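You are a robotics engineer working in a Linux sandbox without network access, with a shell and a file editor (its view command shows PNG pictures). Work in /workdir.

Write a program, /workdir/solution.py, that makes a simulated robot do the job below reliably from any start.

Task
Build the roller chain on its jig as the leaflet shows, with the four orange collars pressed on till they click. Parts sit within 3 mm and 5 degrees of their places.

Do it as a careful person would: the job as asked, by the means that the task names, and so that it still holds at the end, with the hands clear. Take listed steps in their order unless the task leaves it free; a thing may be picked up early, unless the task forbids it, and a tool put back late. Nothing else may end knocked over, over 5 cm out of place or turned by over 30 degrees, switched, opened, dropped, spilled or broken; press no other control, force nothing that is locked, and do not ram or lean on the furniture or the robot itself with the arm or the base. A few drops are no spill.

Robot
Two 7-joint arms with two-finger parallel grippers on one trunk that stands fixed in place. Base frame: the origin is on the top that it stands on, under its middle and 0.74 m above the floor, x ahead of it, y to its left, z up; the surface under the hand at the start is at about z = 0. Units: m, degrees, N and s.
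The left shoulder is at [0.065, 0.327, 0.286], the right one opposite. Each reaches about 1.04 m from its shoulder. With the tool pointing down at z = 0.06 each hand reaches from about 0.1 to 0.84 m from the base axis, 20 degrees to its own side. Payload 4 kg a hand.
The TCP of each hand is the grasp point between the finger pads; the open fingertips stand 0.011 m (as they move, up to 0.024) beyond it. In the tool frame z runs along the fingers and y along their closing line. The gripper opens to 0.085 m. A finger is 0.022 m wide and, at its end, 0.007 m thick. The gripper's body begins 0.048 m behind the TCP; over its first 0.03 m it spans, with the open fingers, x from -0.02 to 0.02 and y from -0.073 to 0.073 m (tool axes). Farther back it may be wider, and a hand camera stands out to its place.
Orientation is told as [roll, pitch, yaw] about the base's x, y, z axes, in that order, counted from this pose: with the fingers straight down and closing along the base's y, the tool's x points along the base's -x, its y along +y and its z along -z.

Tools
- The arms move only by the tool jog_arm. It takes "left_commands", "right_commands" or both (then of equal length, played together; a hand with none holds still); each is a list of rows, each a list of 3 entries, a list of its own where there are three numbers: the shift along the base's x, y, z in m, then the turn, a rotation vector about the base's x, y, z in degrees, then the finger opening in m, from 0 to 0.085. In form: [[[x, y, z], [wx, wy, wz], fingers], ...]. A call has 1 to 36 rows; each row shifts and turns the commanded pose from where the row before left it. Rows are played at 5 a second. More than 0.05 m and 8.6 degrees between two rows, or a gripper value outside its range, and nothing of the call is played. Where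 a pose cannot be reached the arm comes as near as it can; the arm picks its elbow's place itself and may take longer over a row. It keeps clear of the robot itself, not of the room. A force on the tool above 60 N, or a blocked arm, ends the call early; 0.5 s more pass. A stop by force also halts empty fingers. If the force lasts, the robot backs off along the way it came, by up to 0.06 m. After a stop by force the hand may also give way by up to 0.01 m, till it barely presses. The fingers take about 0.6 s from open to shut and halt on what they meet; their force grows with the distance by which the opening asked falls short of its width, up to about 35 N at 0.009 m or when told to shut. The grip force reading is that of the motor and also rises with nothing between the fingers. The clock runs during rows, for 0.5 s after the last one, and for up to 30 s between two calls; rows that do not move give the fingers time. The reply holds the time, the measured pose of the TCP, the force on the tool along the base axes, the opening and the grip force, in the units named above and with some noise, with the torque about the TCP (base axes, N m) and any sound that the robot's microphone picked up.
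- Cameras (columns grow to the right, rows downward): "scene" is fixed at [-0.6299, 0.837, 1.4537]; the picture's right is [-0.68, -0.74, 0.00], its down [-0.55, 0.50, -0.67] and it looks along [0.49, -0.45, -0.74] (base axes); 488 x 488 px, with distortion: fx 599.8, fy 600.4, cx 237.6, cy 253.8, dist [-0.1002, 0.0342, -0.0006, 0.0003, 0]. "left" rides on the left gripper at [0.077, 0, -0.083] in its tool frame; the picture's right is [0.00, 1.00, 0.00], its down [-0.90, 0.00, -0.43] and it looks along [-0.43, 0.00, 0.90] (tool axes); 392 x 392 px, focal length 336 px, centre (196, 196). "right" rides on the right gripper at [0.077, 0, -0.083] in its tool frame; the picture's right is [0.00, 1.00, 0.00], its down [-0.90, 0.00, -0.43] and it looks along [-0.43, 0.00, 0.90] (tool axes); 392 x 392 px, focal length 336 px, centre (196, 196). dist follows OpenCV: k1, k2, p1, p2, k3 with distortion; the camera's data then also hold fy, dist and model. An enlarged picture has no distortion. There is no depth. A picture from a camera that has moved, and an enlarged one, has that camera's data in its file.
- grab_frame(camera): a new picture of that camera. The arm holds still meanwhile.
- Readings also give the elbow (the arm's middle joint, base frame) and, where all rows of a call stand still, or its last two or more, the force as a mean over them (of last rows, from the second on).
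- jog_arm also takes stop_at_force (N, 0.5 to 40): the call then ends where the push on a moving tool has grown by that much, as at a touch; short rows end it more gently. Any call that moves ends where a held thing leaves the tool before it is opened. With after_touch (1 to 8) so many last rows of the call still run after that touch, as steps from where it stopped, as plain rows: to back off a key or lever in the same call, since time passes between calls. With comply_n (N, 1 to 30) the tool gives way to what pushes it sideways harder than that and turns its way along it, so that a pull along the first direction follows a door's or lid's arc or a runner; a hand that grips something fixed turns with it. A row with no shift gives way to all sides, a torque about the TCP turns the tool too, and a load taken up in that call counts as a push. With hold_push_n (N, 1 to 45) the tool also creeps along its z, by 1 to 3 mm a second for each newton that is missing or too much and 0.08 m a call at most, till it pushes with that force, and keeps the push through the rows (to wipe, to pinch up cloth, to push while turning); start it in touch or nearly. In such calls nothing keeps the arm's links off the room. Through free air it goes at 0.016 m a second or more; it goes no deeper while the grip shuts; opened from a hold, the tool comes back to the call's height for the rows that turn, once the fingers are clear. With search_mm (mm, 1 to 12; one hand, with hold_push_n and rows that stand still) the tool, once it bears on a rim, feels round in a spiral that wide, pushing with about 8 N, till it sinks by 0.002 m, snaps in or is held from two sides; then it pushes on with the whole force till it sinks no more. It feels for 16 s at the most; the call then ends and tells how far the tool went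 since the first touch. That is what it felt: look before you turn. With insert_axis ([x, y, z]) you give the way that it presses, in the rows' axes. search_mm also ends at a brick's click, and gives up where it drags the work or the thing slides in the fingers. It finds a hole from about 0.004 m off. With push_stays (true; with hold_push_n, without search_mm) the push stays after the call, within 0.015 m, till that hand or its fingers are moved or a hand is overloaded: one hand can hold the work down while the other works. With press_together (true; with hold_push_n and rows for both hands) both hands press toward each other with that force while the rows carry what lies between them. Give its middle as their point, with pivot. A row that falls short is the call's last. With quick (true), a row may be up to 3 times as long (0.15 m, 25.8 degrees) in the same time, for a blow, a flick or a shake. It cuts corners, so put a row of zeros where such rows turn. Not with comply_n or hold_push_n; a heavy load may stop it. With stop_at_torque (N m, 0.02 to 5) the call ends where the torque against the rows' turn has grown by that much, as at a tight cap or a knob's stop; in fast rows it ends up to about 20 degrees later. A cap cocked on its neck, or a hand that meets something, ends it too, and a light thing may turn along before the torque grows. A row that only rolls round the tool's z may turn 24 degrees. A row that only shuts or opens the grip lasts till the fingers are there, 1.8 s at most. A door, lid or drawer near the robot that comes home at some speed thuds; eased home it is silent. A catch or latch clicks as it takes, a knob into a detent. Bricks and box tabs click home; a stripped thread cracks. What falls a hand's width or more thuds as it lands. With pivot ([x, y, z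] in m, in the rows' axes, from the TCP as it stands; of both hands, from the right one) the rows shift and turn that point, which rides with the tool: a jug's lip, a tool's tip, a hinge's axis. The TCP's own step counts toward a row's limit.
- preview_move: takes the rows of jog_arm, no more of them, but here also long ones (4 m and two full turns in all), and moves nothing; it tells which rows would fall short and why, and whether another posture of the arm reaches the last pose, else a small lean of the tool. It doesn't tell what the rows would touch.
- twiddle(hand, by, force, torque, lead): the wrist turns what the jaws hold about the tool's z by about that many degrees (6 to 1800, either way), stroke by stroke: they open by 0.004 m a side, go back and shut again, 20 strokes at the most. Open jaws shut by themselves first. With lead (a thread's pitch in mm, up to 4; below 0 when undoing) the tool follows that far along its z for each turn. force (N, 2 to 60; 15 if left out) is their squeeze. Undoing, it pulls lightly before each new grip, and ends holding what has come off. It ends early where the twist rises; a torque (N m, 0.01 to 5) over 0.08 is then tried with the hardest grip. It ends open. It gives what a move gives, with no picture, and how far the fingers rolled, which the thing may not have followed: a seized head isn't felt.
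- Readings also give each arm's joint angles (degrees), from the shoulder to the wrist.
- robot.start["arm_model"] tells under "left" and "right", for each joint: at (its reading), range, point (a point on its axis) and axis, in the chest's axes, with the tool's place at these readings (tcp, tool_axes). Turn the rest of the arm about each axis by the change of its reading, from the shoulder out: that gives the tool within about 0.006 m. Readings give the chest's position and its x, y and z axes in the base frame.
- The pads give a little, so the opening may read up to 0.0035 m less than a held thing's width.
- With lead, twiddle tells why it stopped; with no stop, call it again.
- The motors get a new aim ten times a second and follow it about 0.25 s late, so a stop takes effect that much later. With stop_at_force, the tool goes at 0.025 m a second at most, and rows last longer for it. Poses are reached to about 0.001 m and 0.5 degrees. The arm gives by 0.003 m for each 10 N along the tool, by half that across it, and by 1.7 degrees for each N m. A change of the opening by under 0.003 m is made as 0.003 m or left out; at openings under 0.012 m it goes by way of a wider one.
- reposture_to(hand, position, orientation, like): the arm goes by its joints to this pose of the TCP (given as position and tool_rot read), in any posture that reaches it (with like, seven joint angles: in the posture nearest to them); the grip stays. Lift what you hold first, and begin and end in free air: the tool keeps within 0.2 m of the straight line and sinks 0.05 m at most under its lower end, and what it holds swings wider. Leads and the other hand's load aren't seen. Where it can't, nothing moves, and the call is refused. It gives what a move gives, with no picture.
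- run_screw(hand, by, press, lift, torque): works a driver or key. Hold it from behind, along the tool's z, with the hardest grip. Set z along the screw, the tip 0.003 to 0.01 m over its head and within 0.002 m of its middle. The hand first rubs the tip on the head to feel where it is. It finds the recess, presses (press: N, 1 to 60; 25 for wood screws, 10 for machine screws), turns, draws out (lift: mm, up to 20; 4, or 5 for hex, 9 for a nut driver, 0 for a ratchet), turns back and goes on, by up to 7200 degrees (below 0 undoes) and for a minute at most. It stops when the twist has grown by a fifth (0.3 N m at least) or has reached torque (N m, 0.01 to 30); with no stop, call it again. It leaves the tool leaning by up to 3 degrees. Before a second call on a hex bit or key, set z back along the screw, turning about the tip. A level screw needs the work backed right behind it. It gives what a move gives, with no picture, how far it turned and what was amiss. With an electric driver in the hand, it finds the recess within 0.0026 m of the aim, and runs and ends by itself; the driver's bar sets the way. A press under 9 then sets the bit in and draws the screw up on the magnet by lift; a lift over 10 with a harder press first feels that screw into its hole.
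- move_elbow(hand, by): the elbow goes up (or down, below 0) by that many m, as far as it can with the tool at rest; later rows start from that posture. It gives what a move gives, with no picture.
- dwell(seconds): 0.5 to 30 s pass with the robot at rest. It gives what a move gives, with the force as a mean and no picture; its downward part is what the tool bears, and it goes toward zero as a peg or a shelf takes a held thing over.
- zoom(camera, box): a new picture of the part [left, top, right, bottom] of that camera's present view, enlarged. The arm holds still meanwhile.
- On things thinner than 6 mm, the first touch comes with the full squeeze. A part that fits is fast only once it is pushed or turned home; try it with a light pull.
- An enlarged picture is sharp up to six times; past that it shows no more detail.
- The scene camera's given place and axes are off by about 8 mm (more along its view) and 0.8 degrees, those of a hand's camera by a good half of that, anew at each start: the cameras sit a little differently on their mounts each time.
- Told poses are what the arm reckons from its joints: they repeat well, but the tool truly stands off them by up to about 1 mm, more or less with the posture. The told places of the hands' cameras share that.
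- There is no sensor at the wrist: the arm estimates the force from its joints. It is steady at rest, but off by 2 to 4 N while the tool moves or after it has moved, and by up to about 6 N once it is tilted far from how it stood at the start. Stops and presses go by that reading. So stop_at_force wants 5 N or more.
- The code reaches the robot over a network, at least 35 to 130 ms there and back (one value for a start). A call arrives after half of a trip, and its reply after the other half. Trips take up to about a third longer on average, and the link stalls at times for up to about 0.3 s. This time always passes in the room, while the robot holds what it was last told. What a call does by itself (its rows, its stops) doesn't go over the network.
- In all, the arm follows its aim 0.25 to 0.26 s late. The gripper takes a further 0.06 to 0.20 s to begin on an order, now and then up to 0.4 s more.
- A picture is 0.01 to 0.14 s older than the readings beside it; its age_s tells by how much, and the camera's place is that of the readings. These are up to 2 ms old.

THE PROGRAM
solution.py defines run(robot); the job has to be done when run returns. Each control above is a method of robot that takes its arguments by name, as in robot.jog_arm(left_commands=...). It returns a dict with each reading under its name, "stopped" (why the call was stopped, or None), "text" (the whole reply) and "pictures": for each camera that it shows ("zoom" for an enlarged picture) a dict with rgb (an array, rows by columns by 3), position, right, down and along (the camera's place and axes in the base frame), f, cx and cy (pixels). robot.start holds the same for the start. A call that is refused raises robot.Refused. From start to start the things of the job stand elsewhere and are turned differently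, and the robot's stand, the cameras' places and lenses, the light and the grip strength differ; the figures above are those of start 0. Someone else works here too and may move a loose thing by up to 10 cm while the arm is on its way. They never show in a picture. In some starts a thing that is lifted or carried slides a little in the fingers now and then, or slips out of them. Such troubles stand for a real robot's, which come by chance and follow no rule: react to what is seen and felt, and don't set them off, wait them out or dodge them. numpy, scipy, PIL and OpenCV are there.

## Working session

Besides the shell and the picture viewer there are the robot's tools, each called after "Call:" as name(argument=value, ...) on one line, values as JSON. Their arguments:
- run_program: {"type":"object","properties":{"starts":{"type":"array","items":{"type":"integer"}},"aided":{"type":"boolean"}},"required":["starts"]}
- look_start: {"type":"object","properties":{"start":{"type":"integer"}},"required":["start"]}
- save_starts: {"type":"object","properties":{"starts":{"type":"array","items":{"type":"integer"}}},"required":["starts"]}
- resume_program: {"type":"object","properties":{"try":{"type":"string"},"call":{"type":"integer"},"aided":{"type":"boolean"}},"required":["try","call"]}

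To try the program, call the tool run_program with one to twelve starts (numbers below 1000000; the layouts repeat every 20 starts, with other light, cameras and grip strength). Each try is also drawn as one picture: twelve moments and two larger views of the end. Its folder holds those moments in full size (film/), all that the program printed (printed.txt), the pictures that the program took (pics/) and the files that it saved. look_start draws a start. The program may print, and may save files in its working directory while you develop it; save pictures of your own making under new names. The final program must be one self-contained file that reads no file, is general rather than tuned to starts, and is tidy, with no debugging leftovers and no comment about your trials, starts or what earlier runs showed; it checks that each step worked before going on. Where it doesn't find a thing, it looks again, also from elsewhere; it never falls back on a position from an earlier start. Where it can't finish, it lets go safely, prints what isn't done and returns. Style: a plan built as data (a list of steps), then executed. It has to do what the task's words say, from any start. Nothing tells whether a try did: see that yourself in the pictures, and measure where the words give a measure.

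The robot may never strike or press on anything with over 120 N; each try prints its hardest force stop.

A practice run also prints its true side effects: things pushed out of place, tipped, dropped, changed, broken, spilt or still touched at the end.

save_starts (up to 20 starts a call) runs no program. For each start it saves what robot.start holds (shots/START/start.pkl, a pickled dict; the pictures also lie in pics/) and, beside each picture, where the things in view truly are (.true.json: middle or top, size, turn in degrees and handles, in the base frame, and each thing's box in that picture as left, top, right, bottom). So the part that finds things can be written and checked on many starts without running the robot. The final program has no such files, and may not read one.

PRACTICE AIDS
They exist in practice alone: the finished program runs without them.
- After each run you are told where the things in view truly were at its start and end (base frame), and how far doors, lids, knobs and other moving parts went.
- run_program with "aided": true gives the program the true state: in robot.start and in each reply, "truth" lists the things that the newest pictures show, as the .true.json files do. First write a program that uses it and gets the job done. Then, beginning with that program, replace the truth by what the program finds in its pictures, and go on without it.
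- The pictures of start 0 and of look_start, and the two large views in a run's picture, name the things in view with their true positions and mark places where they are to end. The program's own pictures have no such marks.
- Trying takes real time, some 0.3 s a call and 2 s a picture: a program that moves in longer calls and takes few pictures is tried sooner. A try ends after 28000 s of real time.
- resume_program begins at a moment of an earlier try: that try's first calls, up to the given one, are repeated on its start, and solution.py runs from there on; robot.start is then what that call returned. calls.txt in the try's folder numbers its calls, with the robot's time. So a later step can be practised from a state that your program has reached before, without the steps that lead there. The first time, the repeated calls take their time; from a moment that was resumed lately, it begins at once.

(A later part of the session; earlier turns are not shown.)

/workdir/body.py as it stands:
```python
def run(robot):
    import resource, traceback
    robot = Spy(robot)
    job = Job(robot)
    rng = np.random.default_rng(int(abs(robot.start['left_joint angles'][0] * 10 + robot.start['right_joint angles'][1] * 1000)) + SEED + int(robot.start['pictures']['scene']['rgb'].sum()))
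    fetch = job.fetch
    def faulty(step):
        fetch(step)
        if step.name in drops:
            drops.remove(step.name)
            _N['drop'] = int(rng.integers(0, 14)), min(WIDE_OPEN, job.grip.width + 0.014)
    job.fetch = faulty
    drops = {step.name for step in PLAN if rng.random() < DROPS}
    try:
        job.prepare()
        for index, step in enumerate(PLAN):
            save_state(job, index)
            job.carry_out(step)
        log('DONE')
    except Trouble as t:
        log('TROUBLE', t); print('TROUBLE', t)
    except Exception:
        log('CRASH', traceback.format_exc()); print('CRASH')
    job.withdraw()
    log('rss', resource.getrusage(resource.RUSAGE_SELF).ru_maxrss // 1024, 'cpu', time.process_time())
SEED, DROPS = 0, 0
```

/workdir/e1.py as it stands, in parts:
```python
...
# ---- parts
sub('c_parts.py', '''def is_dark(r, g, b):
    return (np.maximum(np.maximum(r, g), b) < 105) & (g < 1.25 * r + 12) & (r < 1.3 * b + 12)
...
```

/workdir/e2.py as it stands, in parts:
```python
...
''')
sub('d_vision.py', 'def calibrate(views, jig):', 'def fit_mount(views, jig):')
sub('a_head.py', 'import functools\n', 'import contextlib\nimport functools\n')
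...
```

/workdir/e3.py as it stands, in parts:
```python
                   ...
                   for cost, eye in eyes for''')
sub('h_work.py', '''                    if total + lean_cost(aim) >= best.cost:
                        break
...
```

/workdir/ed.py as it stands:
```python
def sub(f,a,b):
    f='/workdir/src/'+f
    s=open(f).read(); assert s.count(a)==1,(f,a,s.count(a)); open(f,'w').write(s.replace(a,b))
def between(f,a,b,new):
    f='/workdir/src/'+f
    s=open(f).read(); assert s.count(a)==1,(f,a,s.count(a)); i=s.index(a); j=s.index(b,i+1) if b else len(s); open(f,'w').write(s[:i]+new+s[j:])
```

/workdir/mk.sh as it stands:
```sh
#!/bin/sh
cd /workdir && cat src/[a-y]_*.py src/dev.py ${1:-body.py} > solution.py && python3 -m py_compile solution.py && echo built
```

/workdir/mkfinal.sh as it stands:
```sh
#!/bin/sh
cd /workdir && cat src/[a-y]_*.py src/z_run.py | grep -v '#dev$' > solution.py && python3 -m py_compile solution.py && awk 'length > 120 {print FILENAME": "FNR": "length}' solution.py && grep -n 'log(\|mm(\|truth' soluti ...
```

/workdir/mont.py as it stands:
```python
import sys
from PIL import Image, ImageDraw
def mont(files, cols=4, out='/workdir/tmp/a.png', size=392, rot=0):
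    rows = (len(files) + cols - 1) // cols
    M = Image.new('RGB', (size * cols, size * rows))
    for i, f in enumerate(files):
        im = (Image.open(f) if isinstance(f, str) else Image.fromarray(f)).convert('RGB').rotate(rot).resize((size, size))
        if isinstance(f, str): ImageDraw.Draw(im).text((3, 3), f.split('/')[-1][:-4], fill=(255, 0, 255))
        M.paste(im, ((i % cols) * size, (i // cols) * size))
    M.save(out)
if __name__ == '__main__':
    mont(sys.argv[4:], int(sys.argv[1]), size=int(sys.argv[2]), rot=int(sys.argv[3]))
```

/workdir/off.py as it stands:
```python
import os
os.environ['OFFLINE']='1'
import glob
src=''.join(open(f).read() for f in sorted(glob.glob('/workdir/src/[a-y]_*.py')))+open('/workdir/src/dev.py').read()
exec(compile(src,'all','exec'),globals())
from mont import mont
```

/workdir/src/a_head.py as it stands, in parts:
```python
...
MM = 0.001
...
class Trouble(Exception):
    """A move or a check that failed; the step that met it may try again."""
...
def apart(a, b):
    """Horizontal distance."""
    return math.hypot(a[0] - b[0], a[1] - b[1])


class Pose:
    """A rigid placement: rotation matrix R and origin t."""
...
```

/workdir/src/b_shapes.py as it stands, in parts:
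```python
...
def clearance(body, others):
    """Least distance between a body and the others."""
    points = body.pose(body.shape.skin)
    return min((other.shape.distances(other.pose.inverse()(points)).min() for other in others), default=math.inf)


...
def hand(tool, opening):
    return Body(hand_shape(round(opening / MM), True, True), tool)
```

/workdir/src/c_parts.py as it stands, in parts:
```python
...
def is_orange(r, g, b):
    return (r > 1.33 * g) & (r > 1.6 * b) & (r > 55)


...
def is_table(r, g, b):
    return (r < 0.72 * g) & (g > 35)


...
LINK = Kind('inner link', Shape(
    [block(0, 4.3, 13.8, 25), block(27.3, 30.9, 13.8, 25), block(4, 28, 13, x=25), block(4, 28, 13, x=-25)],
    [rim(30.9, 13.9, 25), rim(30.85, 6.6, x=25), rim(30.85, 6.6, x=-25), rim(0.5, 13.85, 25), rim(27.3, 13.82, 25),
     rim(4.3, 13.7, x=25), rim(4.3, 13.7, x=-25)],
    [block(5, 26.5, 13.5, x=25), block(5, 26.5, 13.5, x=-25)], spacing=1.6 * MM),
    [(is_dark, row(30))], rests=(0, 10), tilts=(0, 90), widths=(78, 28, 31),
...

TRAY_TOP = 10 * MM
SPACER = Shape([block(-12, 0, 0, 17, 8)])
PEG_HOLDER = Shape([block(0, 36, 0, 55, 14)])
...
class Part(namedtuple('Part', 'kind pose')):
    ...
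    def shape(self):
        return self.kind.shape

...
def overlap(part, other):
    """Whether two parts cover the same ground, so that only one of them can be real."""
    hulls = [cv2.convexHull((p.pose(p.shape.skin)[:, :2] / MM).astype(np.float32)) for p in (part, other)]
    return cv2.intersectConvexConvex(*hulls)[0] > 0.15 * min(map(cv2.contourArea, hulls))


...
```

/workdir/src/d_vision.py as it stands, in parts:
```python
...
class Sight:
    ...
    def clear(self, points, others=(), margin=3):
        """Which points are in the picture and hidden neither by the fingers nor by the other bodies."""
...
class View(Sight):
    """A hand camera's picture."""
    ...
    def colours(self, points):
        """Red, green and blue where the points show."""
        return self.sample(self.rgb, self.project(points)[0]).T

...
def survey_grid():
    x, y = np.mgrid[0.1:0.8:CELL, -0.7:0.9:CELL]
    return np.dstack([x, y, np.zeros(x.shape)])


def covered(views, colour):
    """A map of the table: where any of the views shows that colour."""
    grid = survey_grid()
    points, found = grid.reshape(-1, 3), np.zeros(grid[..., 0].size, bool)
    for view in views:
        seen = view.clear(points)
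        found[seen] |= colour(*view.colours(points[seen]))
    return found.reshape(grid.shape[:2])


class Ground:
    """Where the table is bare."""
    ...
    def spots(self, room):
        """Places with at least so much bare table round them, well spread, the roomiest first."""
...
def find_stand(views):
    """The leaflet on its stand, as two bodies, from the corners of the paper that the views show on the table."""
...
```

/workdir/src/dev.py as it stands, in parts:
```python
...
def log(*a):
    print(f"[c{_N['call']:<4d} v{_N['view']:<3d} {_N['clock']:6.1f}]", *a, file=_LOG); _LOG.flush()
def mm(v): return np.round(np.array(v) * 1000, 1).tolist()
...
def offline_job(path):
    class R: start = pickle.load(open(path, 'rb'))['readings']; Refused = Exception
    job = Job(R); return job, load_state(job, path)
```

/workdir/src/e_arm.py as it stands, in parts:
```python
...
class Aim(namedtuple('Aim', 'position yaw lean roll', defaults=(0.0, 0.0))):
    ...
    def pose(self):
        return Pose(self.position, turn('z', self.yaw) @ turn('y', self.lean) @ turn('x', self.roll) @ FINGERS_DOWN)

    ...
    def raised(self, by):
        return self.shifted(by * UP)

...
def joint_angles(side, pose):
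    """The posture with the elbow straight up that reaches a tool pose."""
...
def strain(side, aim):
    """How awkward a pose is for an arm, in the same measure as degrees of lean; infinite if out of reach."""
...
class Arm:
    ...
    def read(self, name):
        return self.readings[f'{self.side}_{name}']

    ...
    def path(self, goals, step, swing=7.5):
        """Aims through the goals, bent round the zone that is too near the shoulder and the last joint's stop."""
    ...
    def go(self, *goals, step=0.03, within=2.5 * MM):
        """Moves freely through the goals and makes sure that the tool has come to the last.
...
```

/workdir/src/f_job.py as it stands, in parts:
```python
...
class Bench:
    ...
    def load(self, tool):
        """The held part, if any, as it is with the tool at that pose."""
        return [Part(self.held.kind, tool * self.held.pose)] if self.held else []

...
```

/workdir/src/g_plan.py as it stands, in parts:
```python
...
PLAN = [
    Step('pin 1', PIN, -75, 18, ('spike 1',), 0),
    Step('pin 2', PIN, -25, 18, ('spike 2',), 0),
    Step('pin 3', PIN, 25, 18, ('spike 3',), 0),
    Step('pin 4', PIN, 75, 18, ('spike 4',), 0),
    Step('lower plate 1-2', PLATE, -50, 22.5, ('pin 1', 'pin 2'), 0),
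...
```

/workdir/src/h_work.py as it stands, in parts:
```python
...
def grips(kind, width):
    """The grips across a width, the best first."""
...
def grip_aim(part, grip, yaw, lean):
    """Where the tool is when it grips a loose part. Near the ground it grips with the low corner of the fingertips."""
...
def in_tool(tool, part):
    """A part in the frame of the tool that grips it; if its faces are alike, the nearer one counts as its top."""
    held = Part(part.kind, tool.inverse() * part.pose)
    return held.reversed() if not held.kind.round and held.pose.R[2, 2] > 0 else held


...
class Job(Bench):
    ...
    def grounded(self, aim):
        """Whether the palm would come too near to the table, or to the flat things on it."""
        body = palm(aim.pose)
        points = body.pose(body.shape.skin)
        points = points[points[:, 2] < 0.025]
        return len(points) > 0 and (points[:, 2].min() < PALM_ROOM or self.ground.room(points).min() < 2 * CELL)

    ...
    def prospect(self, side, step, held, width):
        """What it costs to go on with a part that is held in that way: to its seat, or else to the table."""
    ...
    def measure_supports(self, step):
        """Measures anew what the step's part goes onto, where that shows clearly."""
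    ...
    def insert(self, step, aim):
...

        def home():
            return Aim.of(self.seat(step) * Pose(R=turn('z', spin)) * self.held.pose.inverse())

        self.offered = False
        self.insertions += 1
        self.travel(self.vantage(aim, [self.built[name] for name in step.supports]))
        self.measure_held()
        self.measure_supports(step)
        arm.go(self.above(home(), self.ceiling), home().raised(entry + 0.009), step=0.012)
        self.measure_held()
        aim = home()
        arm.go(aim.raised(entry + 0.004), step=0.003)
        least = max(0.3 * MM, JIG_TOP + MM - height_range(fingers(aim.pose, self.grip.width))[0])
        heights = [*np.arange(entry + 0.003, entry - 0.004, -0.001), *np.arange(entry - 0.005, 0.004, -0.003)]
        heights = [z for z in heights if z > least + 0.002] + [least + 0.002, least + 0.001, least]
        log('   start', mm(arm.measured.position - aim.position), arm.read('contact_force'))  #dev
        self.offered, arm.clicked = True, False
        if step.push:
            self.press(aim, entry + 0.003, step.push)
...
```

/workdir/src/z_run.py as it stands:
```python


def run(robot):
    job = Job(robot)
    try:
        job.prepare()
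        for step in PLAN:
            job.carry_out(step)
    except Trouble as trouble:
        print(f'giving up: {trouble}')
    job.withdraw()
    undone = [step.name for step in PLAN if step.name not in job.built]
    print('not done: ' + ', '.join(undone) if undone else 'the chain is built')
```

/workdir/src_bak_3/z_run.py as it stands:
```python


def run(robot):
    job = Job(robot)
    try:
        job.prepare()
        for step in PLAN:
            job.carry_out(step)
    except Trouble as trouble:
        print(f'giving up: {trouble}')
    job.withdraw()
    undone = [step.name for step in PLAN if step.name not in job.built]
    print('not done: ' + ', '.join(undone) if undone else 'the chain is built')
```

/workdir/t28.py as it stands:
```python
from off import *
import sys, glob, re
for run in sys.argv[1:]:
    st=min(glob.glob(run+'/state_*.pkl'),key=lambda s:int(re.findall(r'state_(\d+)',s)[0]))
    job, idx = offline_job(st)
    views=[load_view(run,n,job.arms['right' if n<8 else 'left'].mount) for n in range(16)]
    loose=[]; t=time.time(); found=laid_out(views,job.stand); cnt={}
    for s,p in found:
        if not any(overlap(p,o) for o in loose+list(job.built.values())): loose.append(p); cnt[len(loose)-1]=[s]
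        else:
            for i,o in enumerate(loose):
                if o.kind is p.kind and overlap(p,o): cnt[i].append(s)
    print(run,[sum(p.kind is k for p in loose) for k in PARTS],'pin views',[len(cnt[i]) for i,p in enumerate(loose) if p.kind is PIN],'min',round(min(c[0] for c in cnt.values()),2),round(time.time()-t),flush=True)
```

View /workdir/tmp/b.png

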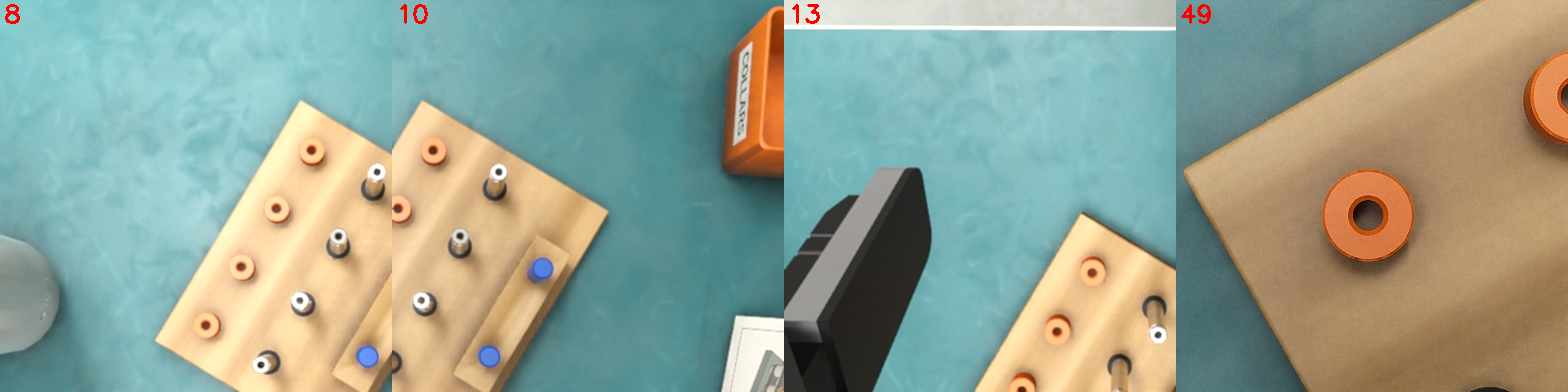

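```bash
cd /workdir; grep "found\|jig" runs/023_start55/log.txt | cut -c1-140; cat > t29.py <<'EOF'
from off import *
job, idx = offline_job('runs/023_start55/state_220.pkl')
step=PLAN[idx]; part=[p for p in job.loose if p.kind is LINK][0]
g=grips(LINK,0.028)[0]
for yaw in (-94.2,85.8):
  for lean in (-6,0,6):
    aim=grip_aim(part,g,yaw,lean)
    print(yaw,lean,'strain',strain('right',aim),strain('right',aim.raised(.06)),'grounded',job.grounded(aim),'prospect',job.prospect('right',step,in_tool(aim.pose,part),0.028),
      [(getattr(getattr(o,'kind',None),'name','body'),mm(o.pose.t),mm(clearance(hand(aim.pose,g.opening),[o]))) for o in job.loose+job.fixed if o is not part and clearance(hand(aim.pose,g.opening),[o])<0.008], np.round(joint_angles('right',aim.pose)))
EOF
python3 t29.py
```

```text
[c27   v16    45.3] jig [226.2, 74.1, 0.0] -89.96702804211627 stand [450.0, 27.5, 0.0] 4.134671373736411
[c50   v25    84.9] mount right [-2.6, 3.3, -6.4] [ 0.0911 -0.2429 -0.2452] jig [220.0, 69.4, -0.2] -89.97 [0.93 0.89 0.88 0.85 0.92 0.87 0.
[c71   v34   130.7] mount left [-4.0, 2.5, -9.3] [-0.2769 -0.0546  0.1022] jig [219.7, 69.8, -0.3] -90.02 [0.8  0.83 0.86 0.95 0.84 0.9  0.9
[c71   v34   130.7]    found outer plate [260.1, -319.4, 20.6] 109 0.88 
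[c71   v34   130.7]    found outer plate [223.7, -213.8, 20.3] 109 0.88 
[c71   v34   130.7]    found outer plate [203.5, -338.9, 20.2] 109 0.87 
[c71   v34   130.7]    found outer plate [167.1, -233.3, 20.1] 109 0.87 
[c71   v34   130.7]    found pin [299.0, 361.6, 9.9] 0 0.87 
[c71   v34   130.7]    found inner link [333.2, -340.0, 1.2] 86 0.86 
[c71   v34   130.7]    found inner link [333.2, -340.0, 1.2] 86 0.86 
[c71   v34   130.7]    found pin [293.0, 413.1, 9.5] -2 0.84 
[c71   v34   130.7]    found pin [287.0, 464.9, 9.7] -1 0.83 
[c71   v34   130.7]    found peg [351.4, 429.0, 12.7] 1 0.83 
[c71   v34   130.7]    found pin [304.4, 309.8, 9.3] 0 0.83 
[c71   v34   130.7]    found peg [359.3, 359.5, 12.8] 0 0.8 
[c71   v34   130.7]    found inner link [347.9, -107.9, -0.4] 87 0.8 
[c71   v34   130.7]    found collar [238.2, 406.9, 9.4] 0 0.79 
[c71   v34   130.7]    found collar [244.2, 354.9, 9.4] 0 0.78 
[c71   v34   130.7]    found collar [250.3, 303.5, 9.4] 0 0.77 
[c71   v34   130.7]    found collar [232.1, 458.8, 9.8] 0 0.76 
[c71   v34   130.7]    found inner link [422.7, -259.8, -0.8] 91 0.75 
-94.2 -6 strain 7.222851697288724 0.017682956017970777 grounded False prospect 4.101868087460584 [] [  5.  32.   0. 138.  28.  13.  54.]
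-94.2 0 strain 110.18739684530136 0.20233070291974536 grounded False prospect 1.030936346661902 [] [ -2.  31.   0. 139.  -0.  10.  88.]
-94.2 6 strain 7.903574331762575 0.06215662099943332 grounded False prospect 9.22713353672227 [] [ -9.  31.   0. 139. -30.  12. 124.]
85.8 -6 strain 7.903574331762575 0.06215662099943332 grounded False prospect 3.983311877660307 [] [ -9.  31.   0. 139. -30.  12. -56.]
85.8 0 strain 110.18739684530136 0.20233070291974536 grounded False prospect 1.0702723441742183 [] [ -2.  31.   0. 139.  -0.  10. -92.]
85.8 6 strain 7.23525757398571 0.017682956017970777 grounded False prospect 9.411679152822963 [] [   5.   32.    0.  138.   28.   13. -126.]
```

```bash
cd /workdir; python3 - <<'EOF'
from ed import *
sub('c_parts.py', """    return cv2.intersectConvexConvex(*hulls)[0] > 0.15 * min(map(cv2.contourArea, hulls))
""", """    return (apart(part.middle, other.middle) < 0.008
            or cv2.intersectConvexConvex(*hulls)[0] > 0.15 * min(map(cv2.contourArea, hulls)))
""")
sub('c_parts.py', """    return (r > 1.33 * g) & (r > 1.6 * b) & (r > 55)
""", """    glaring = (r > 242) & (r > 1.13 * g) & (r > 1.45 * b)
    return (r > 1.33 * g) & (r > 1.6 * b) & (r > 55) | glaring
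""")
sub('h_work.py', """        self.measure_supports(step)
        arm.go(""", """        self.measure_supports(step)
        if strain(arm.side, home()) == math.inf:
            raise Trouble(f'the {step.kind.name} has turned in the fingers')
        arm.go(""")
EOF
sed -i "s/'pin views',\[len(cnt\[i\]) for i,p in enumerate(loose) if p.kind is PIN\]/'views',[len(cnt[i]) for i,p in enumerate(loose) if p.kind in (PIN,COLLAR)]/" t28.py
(python3 t28.py runs/023_start5[0-4] runs/022_start4[0-4] > tmp/s1.txt &) ; timeout 560 python3 t28.py runs/023_start5[5-9] runs/022_start4[5-9] > tmp/s2.txt; sleep 15; cat tmp/s1.txt tmp/s2.txt
```

```text
runs/023_start50 [4, 4, 3, 4, 2] views [4, 3, 2, 7, 3, 4, 4, 3] min 0.78 51
runs/023_start51 [4, 4, 3, 4, 2] views [6, 6, 3, 4, 8, 5, 6, 8] min 0.73 54
runs/023_start52 [4, 4, 3, 4, 2] views [5, 6, 4, 7, 4, 4, 2, 2] min 0.72 49
runs/023_start53 [4, 4, 3, 4, 2] views [2, 2, 6, 8, 2, 4, 3, 4] min 0.76 53
runs/023_start54 [4, 4, 3, 4, 2] views [4, 3, 3, 7, 6, 2, 4, 6] min 0.65 52
runs/022_start40 [4, 4, 3, 4, 2] views [2, 4, 2, 6, 2, 7, 6, 4] min 0.7 46
runs/022_start41 [4, 4, 3, 4, 2] views [2, 2, 2, 1, 1, 4, 1, 1] min 0.73 50
runs/022_start42 [4, 4, 3, 4, 2] views [5, 2, 6, 3, 2, 3, 4, 3] min 0.71 53
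runs/022_start43 [4, 4, 3, 4, 2] views [2, 6, 2, 3, 2, 4, 3, 3] min 0.75 44
runs/023_start55 [4, 4, 3, 4, 2] views [6, 7, 8, 6, 4, 2, 2, 2] min 0.75 52
runs/023_start56 [4, 4, 3, 4, 2] views [4, 6, 6, 3, 3, 6, 2, 1] min 0.71 47
runs/023_start57 [4, 4, 3, 4, 2] views [4, 6, 6, 6, 6, 5, 2, 2] min 0.74 52
runs/023_start58 [4, 4, 3, 4, 2] views [4, 3, 4, 2, 5, 2, 3, 1] min 0.62 52
runs/023_start59 [4, 4, 3, 4, 2] views [3, 3, 2, 2, 2, 2, 1, 2] min 0.73 46
runs/022_start45 [4, 4, 3, 4, 2] views [2, 3, 2, 4, 1, 2, 1, 1] min 0.75 48
runs/022_start46 [4, 4, 3, 4, 2] views [3, 1, 4, 4, 2, 3, 1, 1] min 0.73 49
runs/022_start47 [4, 4, 3, 4, 2] views [2, 6, 3, 4, 4, 6, 4, 6] min 0.78 44
runs/022_start48 [4, 4, 3, 4, 2] views [4, 1, 3, 2, 4, 1, 1, 1] min 0.73 47
runs/022_start49 [4, 4, 3, 4, 2] views [6, 6, 5, 6, 6, 2, 3, 3] min 0.76 49
```

```bash
cd /workdir; cat > t30.py <<'EOF'
from off import *
import off, re, sys
def view(run,n,gain,lift=0):
    d = pickle.load(open(f'{run}/v{n:03d}.pkl', 'rb'))
    rgb=cv2.imdecode(d['png'], cv2.IMREAD_UNCHANGED).astype(np.float32)
    return View(dict(d['pic'], rgb=np.clip(rgb*gain+lift,0,255)), Pose(), d['tcp'], d['opening'])
runs={}
for r in sorted(glob.glob('runs/0[12]*_start*')):
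    if int(r[5:8])>=17 and os.path.exists(r+'/v015.pkl') and r[5:8]!='021': runs[r.split('start')[1]]=r
keys=sorted(runs,key=int)[int(sys.argv[1])::2]
for k in keys:
    run=runs[k]; out=[]; ref=None
    for gain in ((1,1,1),(1.2,1.2,1.2),(.8,.8,.8),(1.08,1,.92),(.92,1,1.08)):
        vs=[view(run,n,np.array(gain,np.float32)) for n in range(16)]
        st=find_stand(vs)
        if ref is None:
            ref=st; g=Ground(vs); px=np.concatenate([v.rgb[::8,::8].reshape(-1,3) for v in vs]); px=px[(px[:,0]<0.9*px[:,1])&(px[:,2]>0.8*px[:,1])&(px[:,2]<1.3*px[:,1])&(px[:,1]>45)]
            info=f'table {np.median(px,0).round()} p99 r/g {np.percentile(px[:,0]/px[:,1],[50,80]).round(2)} spots {len(g.spots(0.04))}'
        out.append('--' if not st else f'{apart(st[1].pose.t,ref[1].pose.t)*1000:.0f}/{abs(st[1].pose.yaw-ref[1].pose.yaw):.0f}')
    print(k,info,out,flush=True)
EOF
(timeout 550 python3 t30.py 0 > tmp/s1.txt 2>&1 &) ; timeout 550 python3 t30.py 1 > tmp/s2.txt 2>&1; sleep 8; cat tmp/s1.txt tmp/s2.txt | sort -n
```

```text
11 table [ 88. 132. 132.] p99 r/g [0.66 0.71] spots 34 ['0/0', '0/0', '0/0', '0/0', '0/0']
16 table [ 66. 107. 113.] p99 r/g [0.62 0.66] spots 46 ['0/0', '0/0', '0/0', '0/0', '0/0']
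17 table [ 74. 117. 118.] p99 r/g [0.62 0.71] spots 34 ['0/0', '0/0', '0/0', '0/0', '0/0']
18 table [ 90. 139. 144.] p99 r/g [0.64 0.7 ] spots 44 ['0/0', '0/0', '0/0', '0/0', '0/0']
20 table [ 77. 125. 135.] p99 r/g [0.62 0.68] spots 44 ['0/0', '0/0', '2/0', '0/0', '0/0']
21 table [ 74. 116. 114.] p99 r/g [0.64 0.71] spots 43 ['0/0', '3/0', '0/0', '0/0', '0/0']
22 table [ 72. 122. 132.] p99 r/g [0.59 0.64] spots 47 ['0/0', '0/0', '0/0', '0/0', '0/0']
23 table [ 65. 109. 112.] p99 r/g [0.61 0.7 ] spots 39 ['0/0', '3/1', '0/0', '0/0', '0/0']
24 table [ 74. 120. 116.] p99 r/g [0.62 0.68] spots 36 ['0/0', '3/0', '--', '0/0', '0/0']
25 table [ 78. 127. 129.] p99 r/g [0.62 0.67] spots 42 ['0/0', '0/0', '0/0', '0/0', '0/0']
26 table [ 65. 105. 108.] p99 r/g [0.62 0.68] spots 48 ['0/0', '0/0', '--', '0/0', '0/0']
27 table [ 83. 123. 123.] p99 r/g [0.67 0.72] spots 28 ['0/0', '3/0', '3/1', '0/0', '0/0']
28 table [ 81. 124. 122.] p99 r/g [0.65 0.72] spots 40 ['0/0', '0/0', '3/1', '0/0', '3/1']
30 table [ 58.  98. 106.] p99 r/g [0.58 0.67] spots 41 ['0/0', '0/0', '4/1', '0/0', '4/1']
33 table [ 75. 118. 119.] p99 r/g [0.63 0.68] spots 36 ['0/0', '0/0', '0/0', '0/0', '0/0']
35 table [ 86. 132. 133.] p99 r/g [0.66 0.71] spots 34 ['0/0', '0/0', '0/0', '0/0', '0/0']
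39 table [ 75. 114. 111.] p99 r/g [0.66 0.71] spots 38 ['0/0', '0/0', '0/0', '194/11', '3/0']
40 table [105. 155. 146.] p99 r/g [0.67 0.71] spots 38 ['0/0', '0/0', '0/0', '3/0', '0/0']
41 table [ 81. 127. 126.] p99 r/g [0.65 0.73] spots 38 ['0/0', '3/1', '0/0', '10/0', '0/0']
42 table [ 76. 121. 122.] p99 r/g [0.63 0.69] spots 42 ['0/0', '3/1', '3/1', '280/8', '3/1']
43 table [ 85. 129. 118.] p99 r/g [0.66 0.72] spots 36 ['0/0', '0/0', '2/0', '0/0', '0/0']
44 table [ 85. 132. 128.] p99 r/g [0.65 0.72] spots 35 ['0/0', '0/0', '3/0', '0/0', '0/0']
45 table [ 70. 113. 116.] p99 r/g [0.62 0.68] spots 42 ['0/0', '0/0', '30/8', '3/1', '0/0']
46 table [ 80. 123. 120.] p99 r/g [0.66 0.72] spots 43 ['0/0', '2/0', '--', '2/1', '0/0']
47 table [ 75. 119. 126.] p99 r/g [0.64 0.68] spots 39 ['0/0', '0/0', '6/1', '0/0', '0/0']
48 table [ 75. 118. 119.] p99 r/g [0.64 0.7 ] spots 39 ['0/0', '0/0', '0/0', '0/0', '3/0']
49 table [ 69. 111. 115.] p99 r/g [0.62 0.67] spots 37 ['0/0', '0/0', '3/0', '0/0', '0/0']
50 table [ 70. 117. 116.] p99 r/g [0.61 0.67] spots 41 ['0/0', '0/0', '0/0', '0/0', '0/0']
51 table [ 83. 123. 115.] p99 r/g [0.67 0.71] spots 36 ['0/0', '0/0', '0/0', '--', '0/0']
52 table [ 83. 131. 138.] p99 r/g [0.63 0.68] spots 39 ['0/0', '0/0', '3/0', '0/0', '0/0']
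53 table [ 77. 124. 125.] p99 r/g [0.63 0.69] spots 34 ['0/0', '0/0', '0/0', '0/0', '0/0']
54 table [ 91. 139. 142.] p99 r/g [0.66 0.71] spots 33 ['0/0', '0/0', '2/0', '0/0', '2/0']
55 table [ 89. 138. 136.] p99 r/g [0.64 0.71] spots 35 ['0/0', '0/0', '0/0', '0/0', '0/0']
56 table [ 96. 145. 140.] p99 r/g [0.67 0.72] spots 39 ['0/0', '0/0', '0/0', '0/0', '3/1']
57 table [ 69. 109. 108.] p99 r/g [0.64 0.69] spots 33 ['0/0', '0/0', '4/0', '0/0', '0/0']
58 table [ 66. 103.  97.] p99 r/g [0.64 0.69] spots 39 ['0/0', '0/0', '0/0', '0/0', '0/0']
59 table [ 77. 117. 117.] p99 r/g [0.66 0.71] spots 37 ['0/0', '0/0', '4/1', '0/0', '4/1']
```

```bash
cd /workdir; python3 - <<'EOF'
from ed import *
sub('d_vision.py', '''def covered(views, colour):
    """A map of the table: where any of the views shows that colour."""
    grid = survey_grid()
    points, found = grid.reshape(-1, 3), np.zeros(grid[..., 0].size, bool)
    for view in views:
        seen = view.clear(points)
        found[seen] |= colour(*view.colours(points[seen]))
    return found.reshape(grid.shape[:2])
''', '''def tint(views):
    """By what factors light and camera have changed red, green and blue, judged by the table in the views."""
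    pixels = np.concatenate([view.rgb[::6, ::6].reshape(-1, 3) for view in views])
    table = pixels[is_table(*(pixels * (0.85, 1, 1)).T)]
    return np.median(table, axis=0) / TABLE_COLOUR if len(table) > 0.1 * len(pixels) else np.ones(3)


def covered(views, colour):
    """A map of the table: where any of the views shows that colour. They come in fours, each four from one place."""
    grid = survey_grid()
    points, found = grid.reshape(-1, 3), np.zeros(grid[..., 0].size, bool)
    for first in range(0, len(views), 4):
        factors = tint(views[first:first + 4])
        for view in views[first:first + 4]:
            seen = view.clear(points)
            found[seen] |= colour(*view.colours(points[seen]) / factors[:, None])
    return found.reshape(grid.shape[:2])
''')
sub('c_parts.py', "TRAY_TOP = 10 * MM\n", "TABLE_COLOUR = (78, 126, 128)\nTRAY_TOP = 10 * MM\n")
s=open('/workdir/t30.py').read()
s=s.replace("            ref=st;", "            ref=st; L=[l for l in open(run+'/log.txt') if ' stand [' in l][0]; old=np.array(eval(re.findall(r'stand (\\[.*?\\])',L)[0]))*MM;")
s=s.replace("info=f'table {np.median(px,0).round()} p99 r/g {np.percentile(px[:,0]/px[:,1],[50,80]).round(2)}","info=f'old {apart(old,st[1].pose.t)*1000:.0f} tints {np.round([tint(vs[i:i+4])[1] for i in (0,4,8,12)],2)}")
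s=s.replace("(.8,.8,.8),(1.08,1,.92),(.92,1,1.08)","(.7,.7,.7),(1.1,1,.9),(.9,1,1.1)")
open('/workdir/t30.py','w').write(s)
EOF
(timeout 550 python3 t30.py 0 > tmp/s1.txt 2>&1 &) ; timeout 550 python3 t30.py 1 > tmp/s2.txt 2>&1; sleep 8; cat tmp/s1.txt tmp/s2.txt | sort -n | tr -d "',"
```

```text
11 old 0 tints [1.02 1.03 1.12 1.07] spots 37 [0/0 0/0 0/0 0/0 0/0]
16 old 0 tints [0.9  0.84 0.8  0.87] spots 44 [0/0 0/0 0/0 0/0 0/0]
17 old 0 tints [0.93 0.89 0.89 1.01] spots 35 [0/0 0/0 0/0 0/0 0/0]
18 old 0 tints [1.12 1.08 1.09 1.13] spots 46 [0/0 0/0 0/0 0/0 0/0]
20 old 0 tints [1.02 1.1  0.95 0.92] spots 42 [0/0 0/0 0/0 0/0 0/0]
21 old 2 tints [0.88 0.91 1.03 0.87] spots 47 [0/0 0/0 0/0 0/0 0/0]
22 old 0 tints [1.   0.9  0.98 0.98] spots 45 [0/0 0/0 0/0 0/0 0/0]
23 old 4 tints [0.91 0.96 0.71 0.64] spots 41 [0/0 0/0 0/0 0/0 0/0]
24 old 0 tints [0.95 0.91 0.92 1.05] spots 37 [0/0 0/0 0/0 0/0 0/0]
25 old 0 tints [0.99 0.83 1.08 1.12] spots 42 [0/0 0/0 0/0 0/0 0/0]
26 old 0 tints [0.86 0.76 0.86 0.84] spots 50 [0/0 0/0 0/0 0/0 0/0]
27 old 0 tints [0.96 1.01 0.94 0.99] spots 36 [0/0 0/0 0/0 0/0 0/0]
28 old 0 tints [0.92 0.91 1.03 1.01] spots 47 [0/0 0/0 0/0 0/0 0/0]
30 old 0 tints [0.82 0.8  0.81 0.69] spots 39 [0/0 0/0 0/0 0/0 0/0]
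33 old 0 tints [0.94 0.95 0.91 1.  ] spots 37 [0/0 0/0 0/0 0/0 0/0]
35 old 0 tints [1.14 1.02 0.95 1.05] spots 42 [0/0 0/0 0/0 0/0 0/0]
39 old 0 tints [0.86 0.83 0.98 1.06] spots 43 [0/0 0/0 0/0 0/0 0/0]
40 old 3 tints [1.29 1.29 1.14 1.19] spots 45 [0/0 3/0 0/0 0/0 0/0]
41 old 3 tints [0.98 0.99 1.03 0.98] spots 50 [0/0 0/0 0/0 0/0 3/1]
42 old 0 tints [0.92 0.89 0.99 1.04] spots 43 [0/0 0/0 0/0 0/0 3/1]
43 old 0 tints [1.02 1.08 1.01 0.99] spots 40 [0/0 0/0 0/0 0/0 0/0]
44 old 5 tints [1.12 1.15 0.77 0.74] spots 40 [0/0 0/0 0/0 0/0 0/0]
45 old 3 tints [1.08 1.01 0.83 0.73] spots 41 [0/0 0/0 0/0 0/0 0/0]
46 old 0 tints [0.95 0.96 0.99 0.98] spots 49 [0/0 0/0 0/0 0/0 0/0]
47 old 0 tints [0.92 0.93 0.94 0.98] spots 39 [0/0 0/0 0/0 0/0 0/0]
48 old 3 tints [0.97 0.91 0.96 0.91] spots 44 [0/0 0/0 0/0 0/0 0/0]
49 old 0 tints [0.86 0.82 0.9  1.05] spots 35 [0/0 0/0 0/0 0/0 0/0]
50 old 0 tints [0.98 1.   0.83 0.73] spots 41 [0/0 0/0 0/0 0/0 0/0]
51 old 0 tints [0.95 0.98 1.01 1.1 ] spots 39 [0/0 0/0 0/0 0/0 0/0]
52 old 0 tints [1.02 1.02 1.02 1.09] spots 39 [0/0 0/0 0/0 0/0 0/0]
53 old 0 tints [1.05 1.14 0.71 0.68] spots 36 [0/0 0/0 0/0 0/0 0/0]
54 old 0 tints [1.03 1.   1.22 1.44] spots 38 [0/0 2/0 0/0 0/0 0/0]
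55 old 0 tints [1.15 1.09 1.   1.11] spots 41 [0/0 0/0 0/0 0/0 0/0]
56 old 3 tints [1.14 1.13 1.16 1.18] spots 47 [0/0 0/0 0/0 0/0 0/0]
57 old 0 tints [0.86 0.8  0.85 1.05] spots 35 [0/0 0/0 0/0 0/0 0/0]
58 old 0 tints [0.73 0.75 0.9  0.93] spots 44 [0/0 0/0 0/0 0/0 0/0]
59 old 0 tints [0.97 0.87 0.96 0.91] spots 43 [0/0 0/0 0/0 0/0 0/0]
```

```bash
cd /workdir; sed -i 's/^SEED, DROPS = .*/SEED, DROPS = 1, 0.2/' body.py; ./mkfinal.sh; ./mk.sh; tail -1 solution.py
```

```text
1931 solution.py
built final
built
SEED, DROPS = 1, 0.2
```

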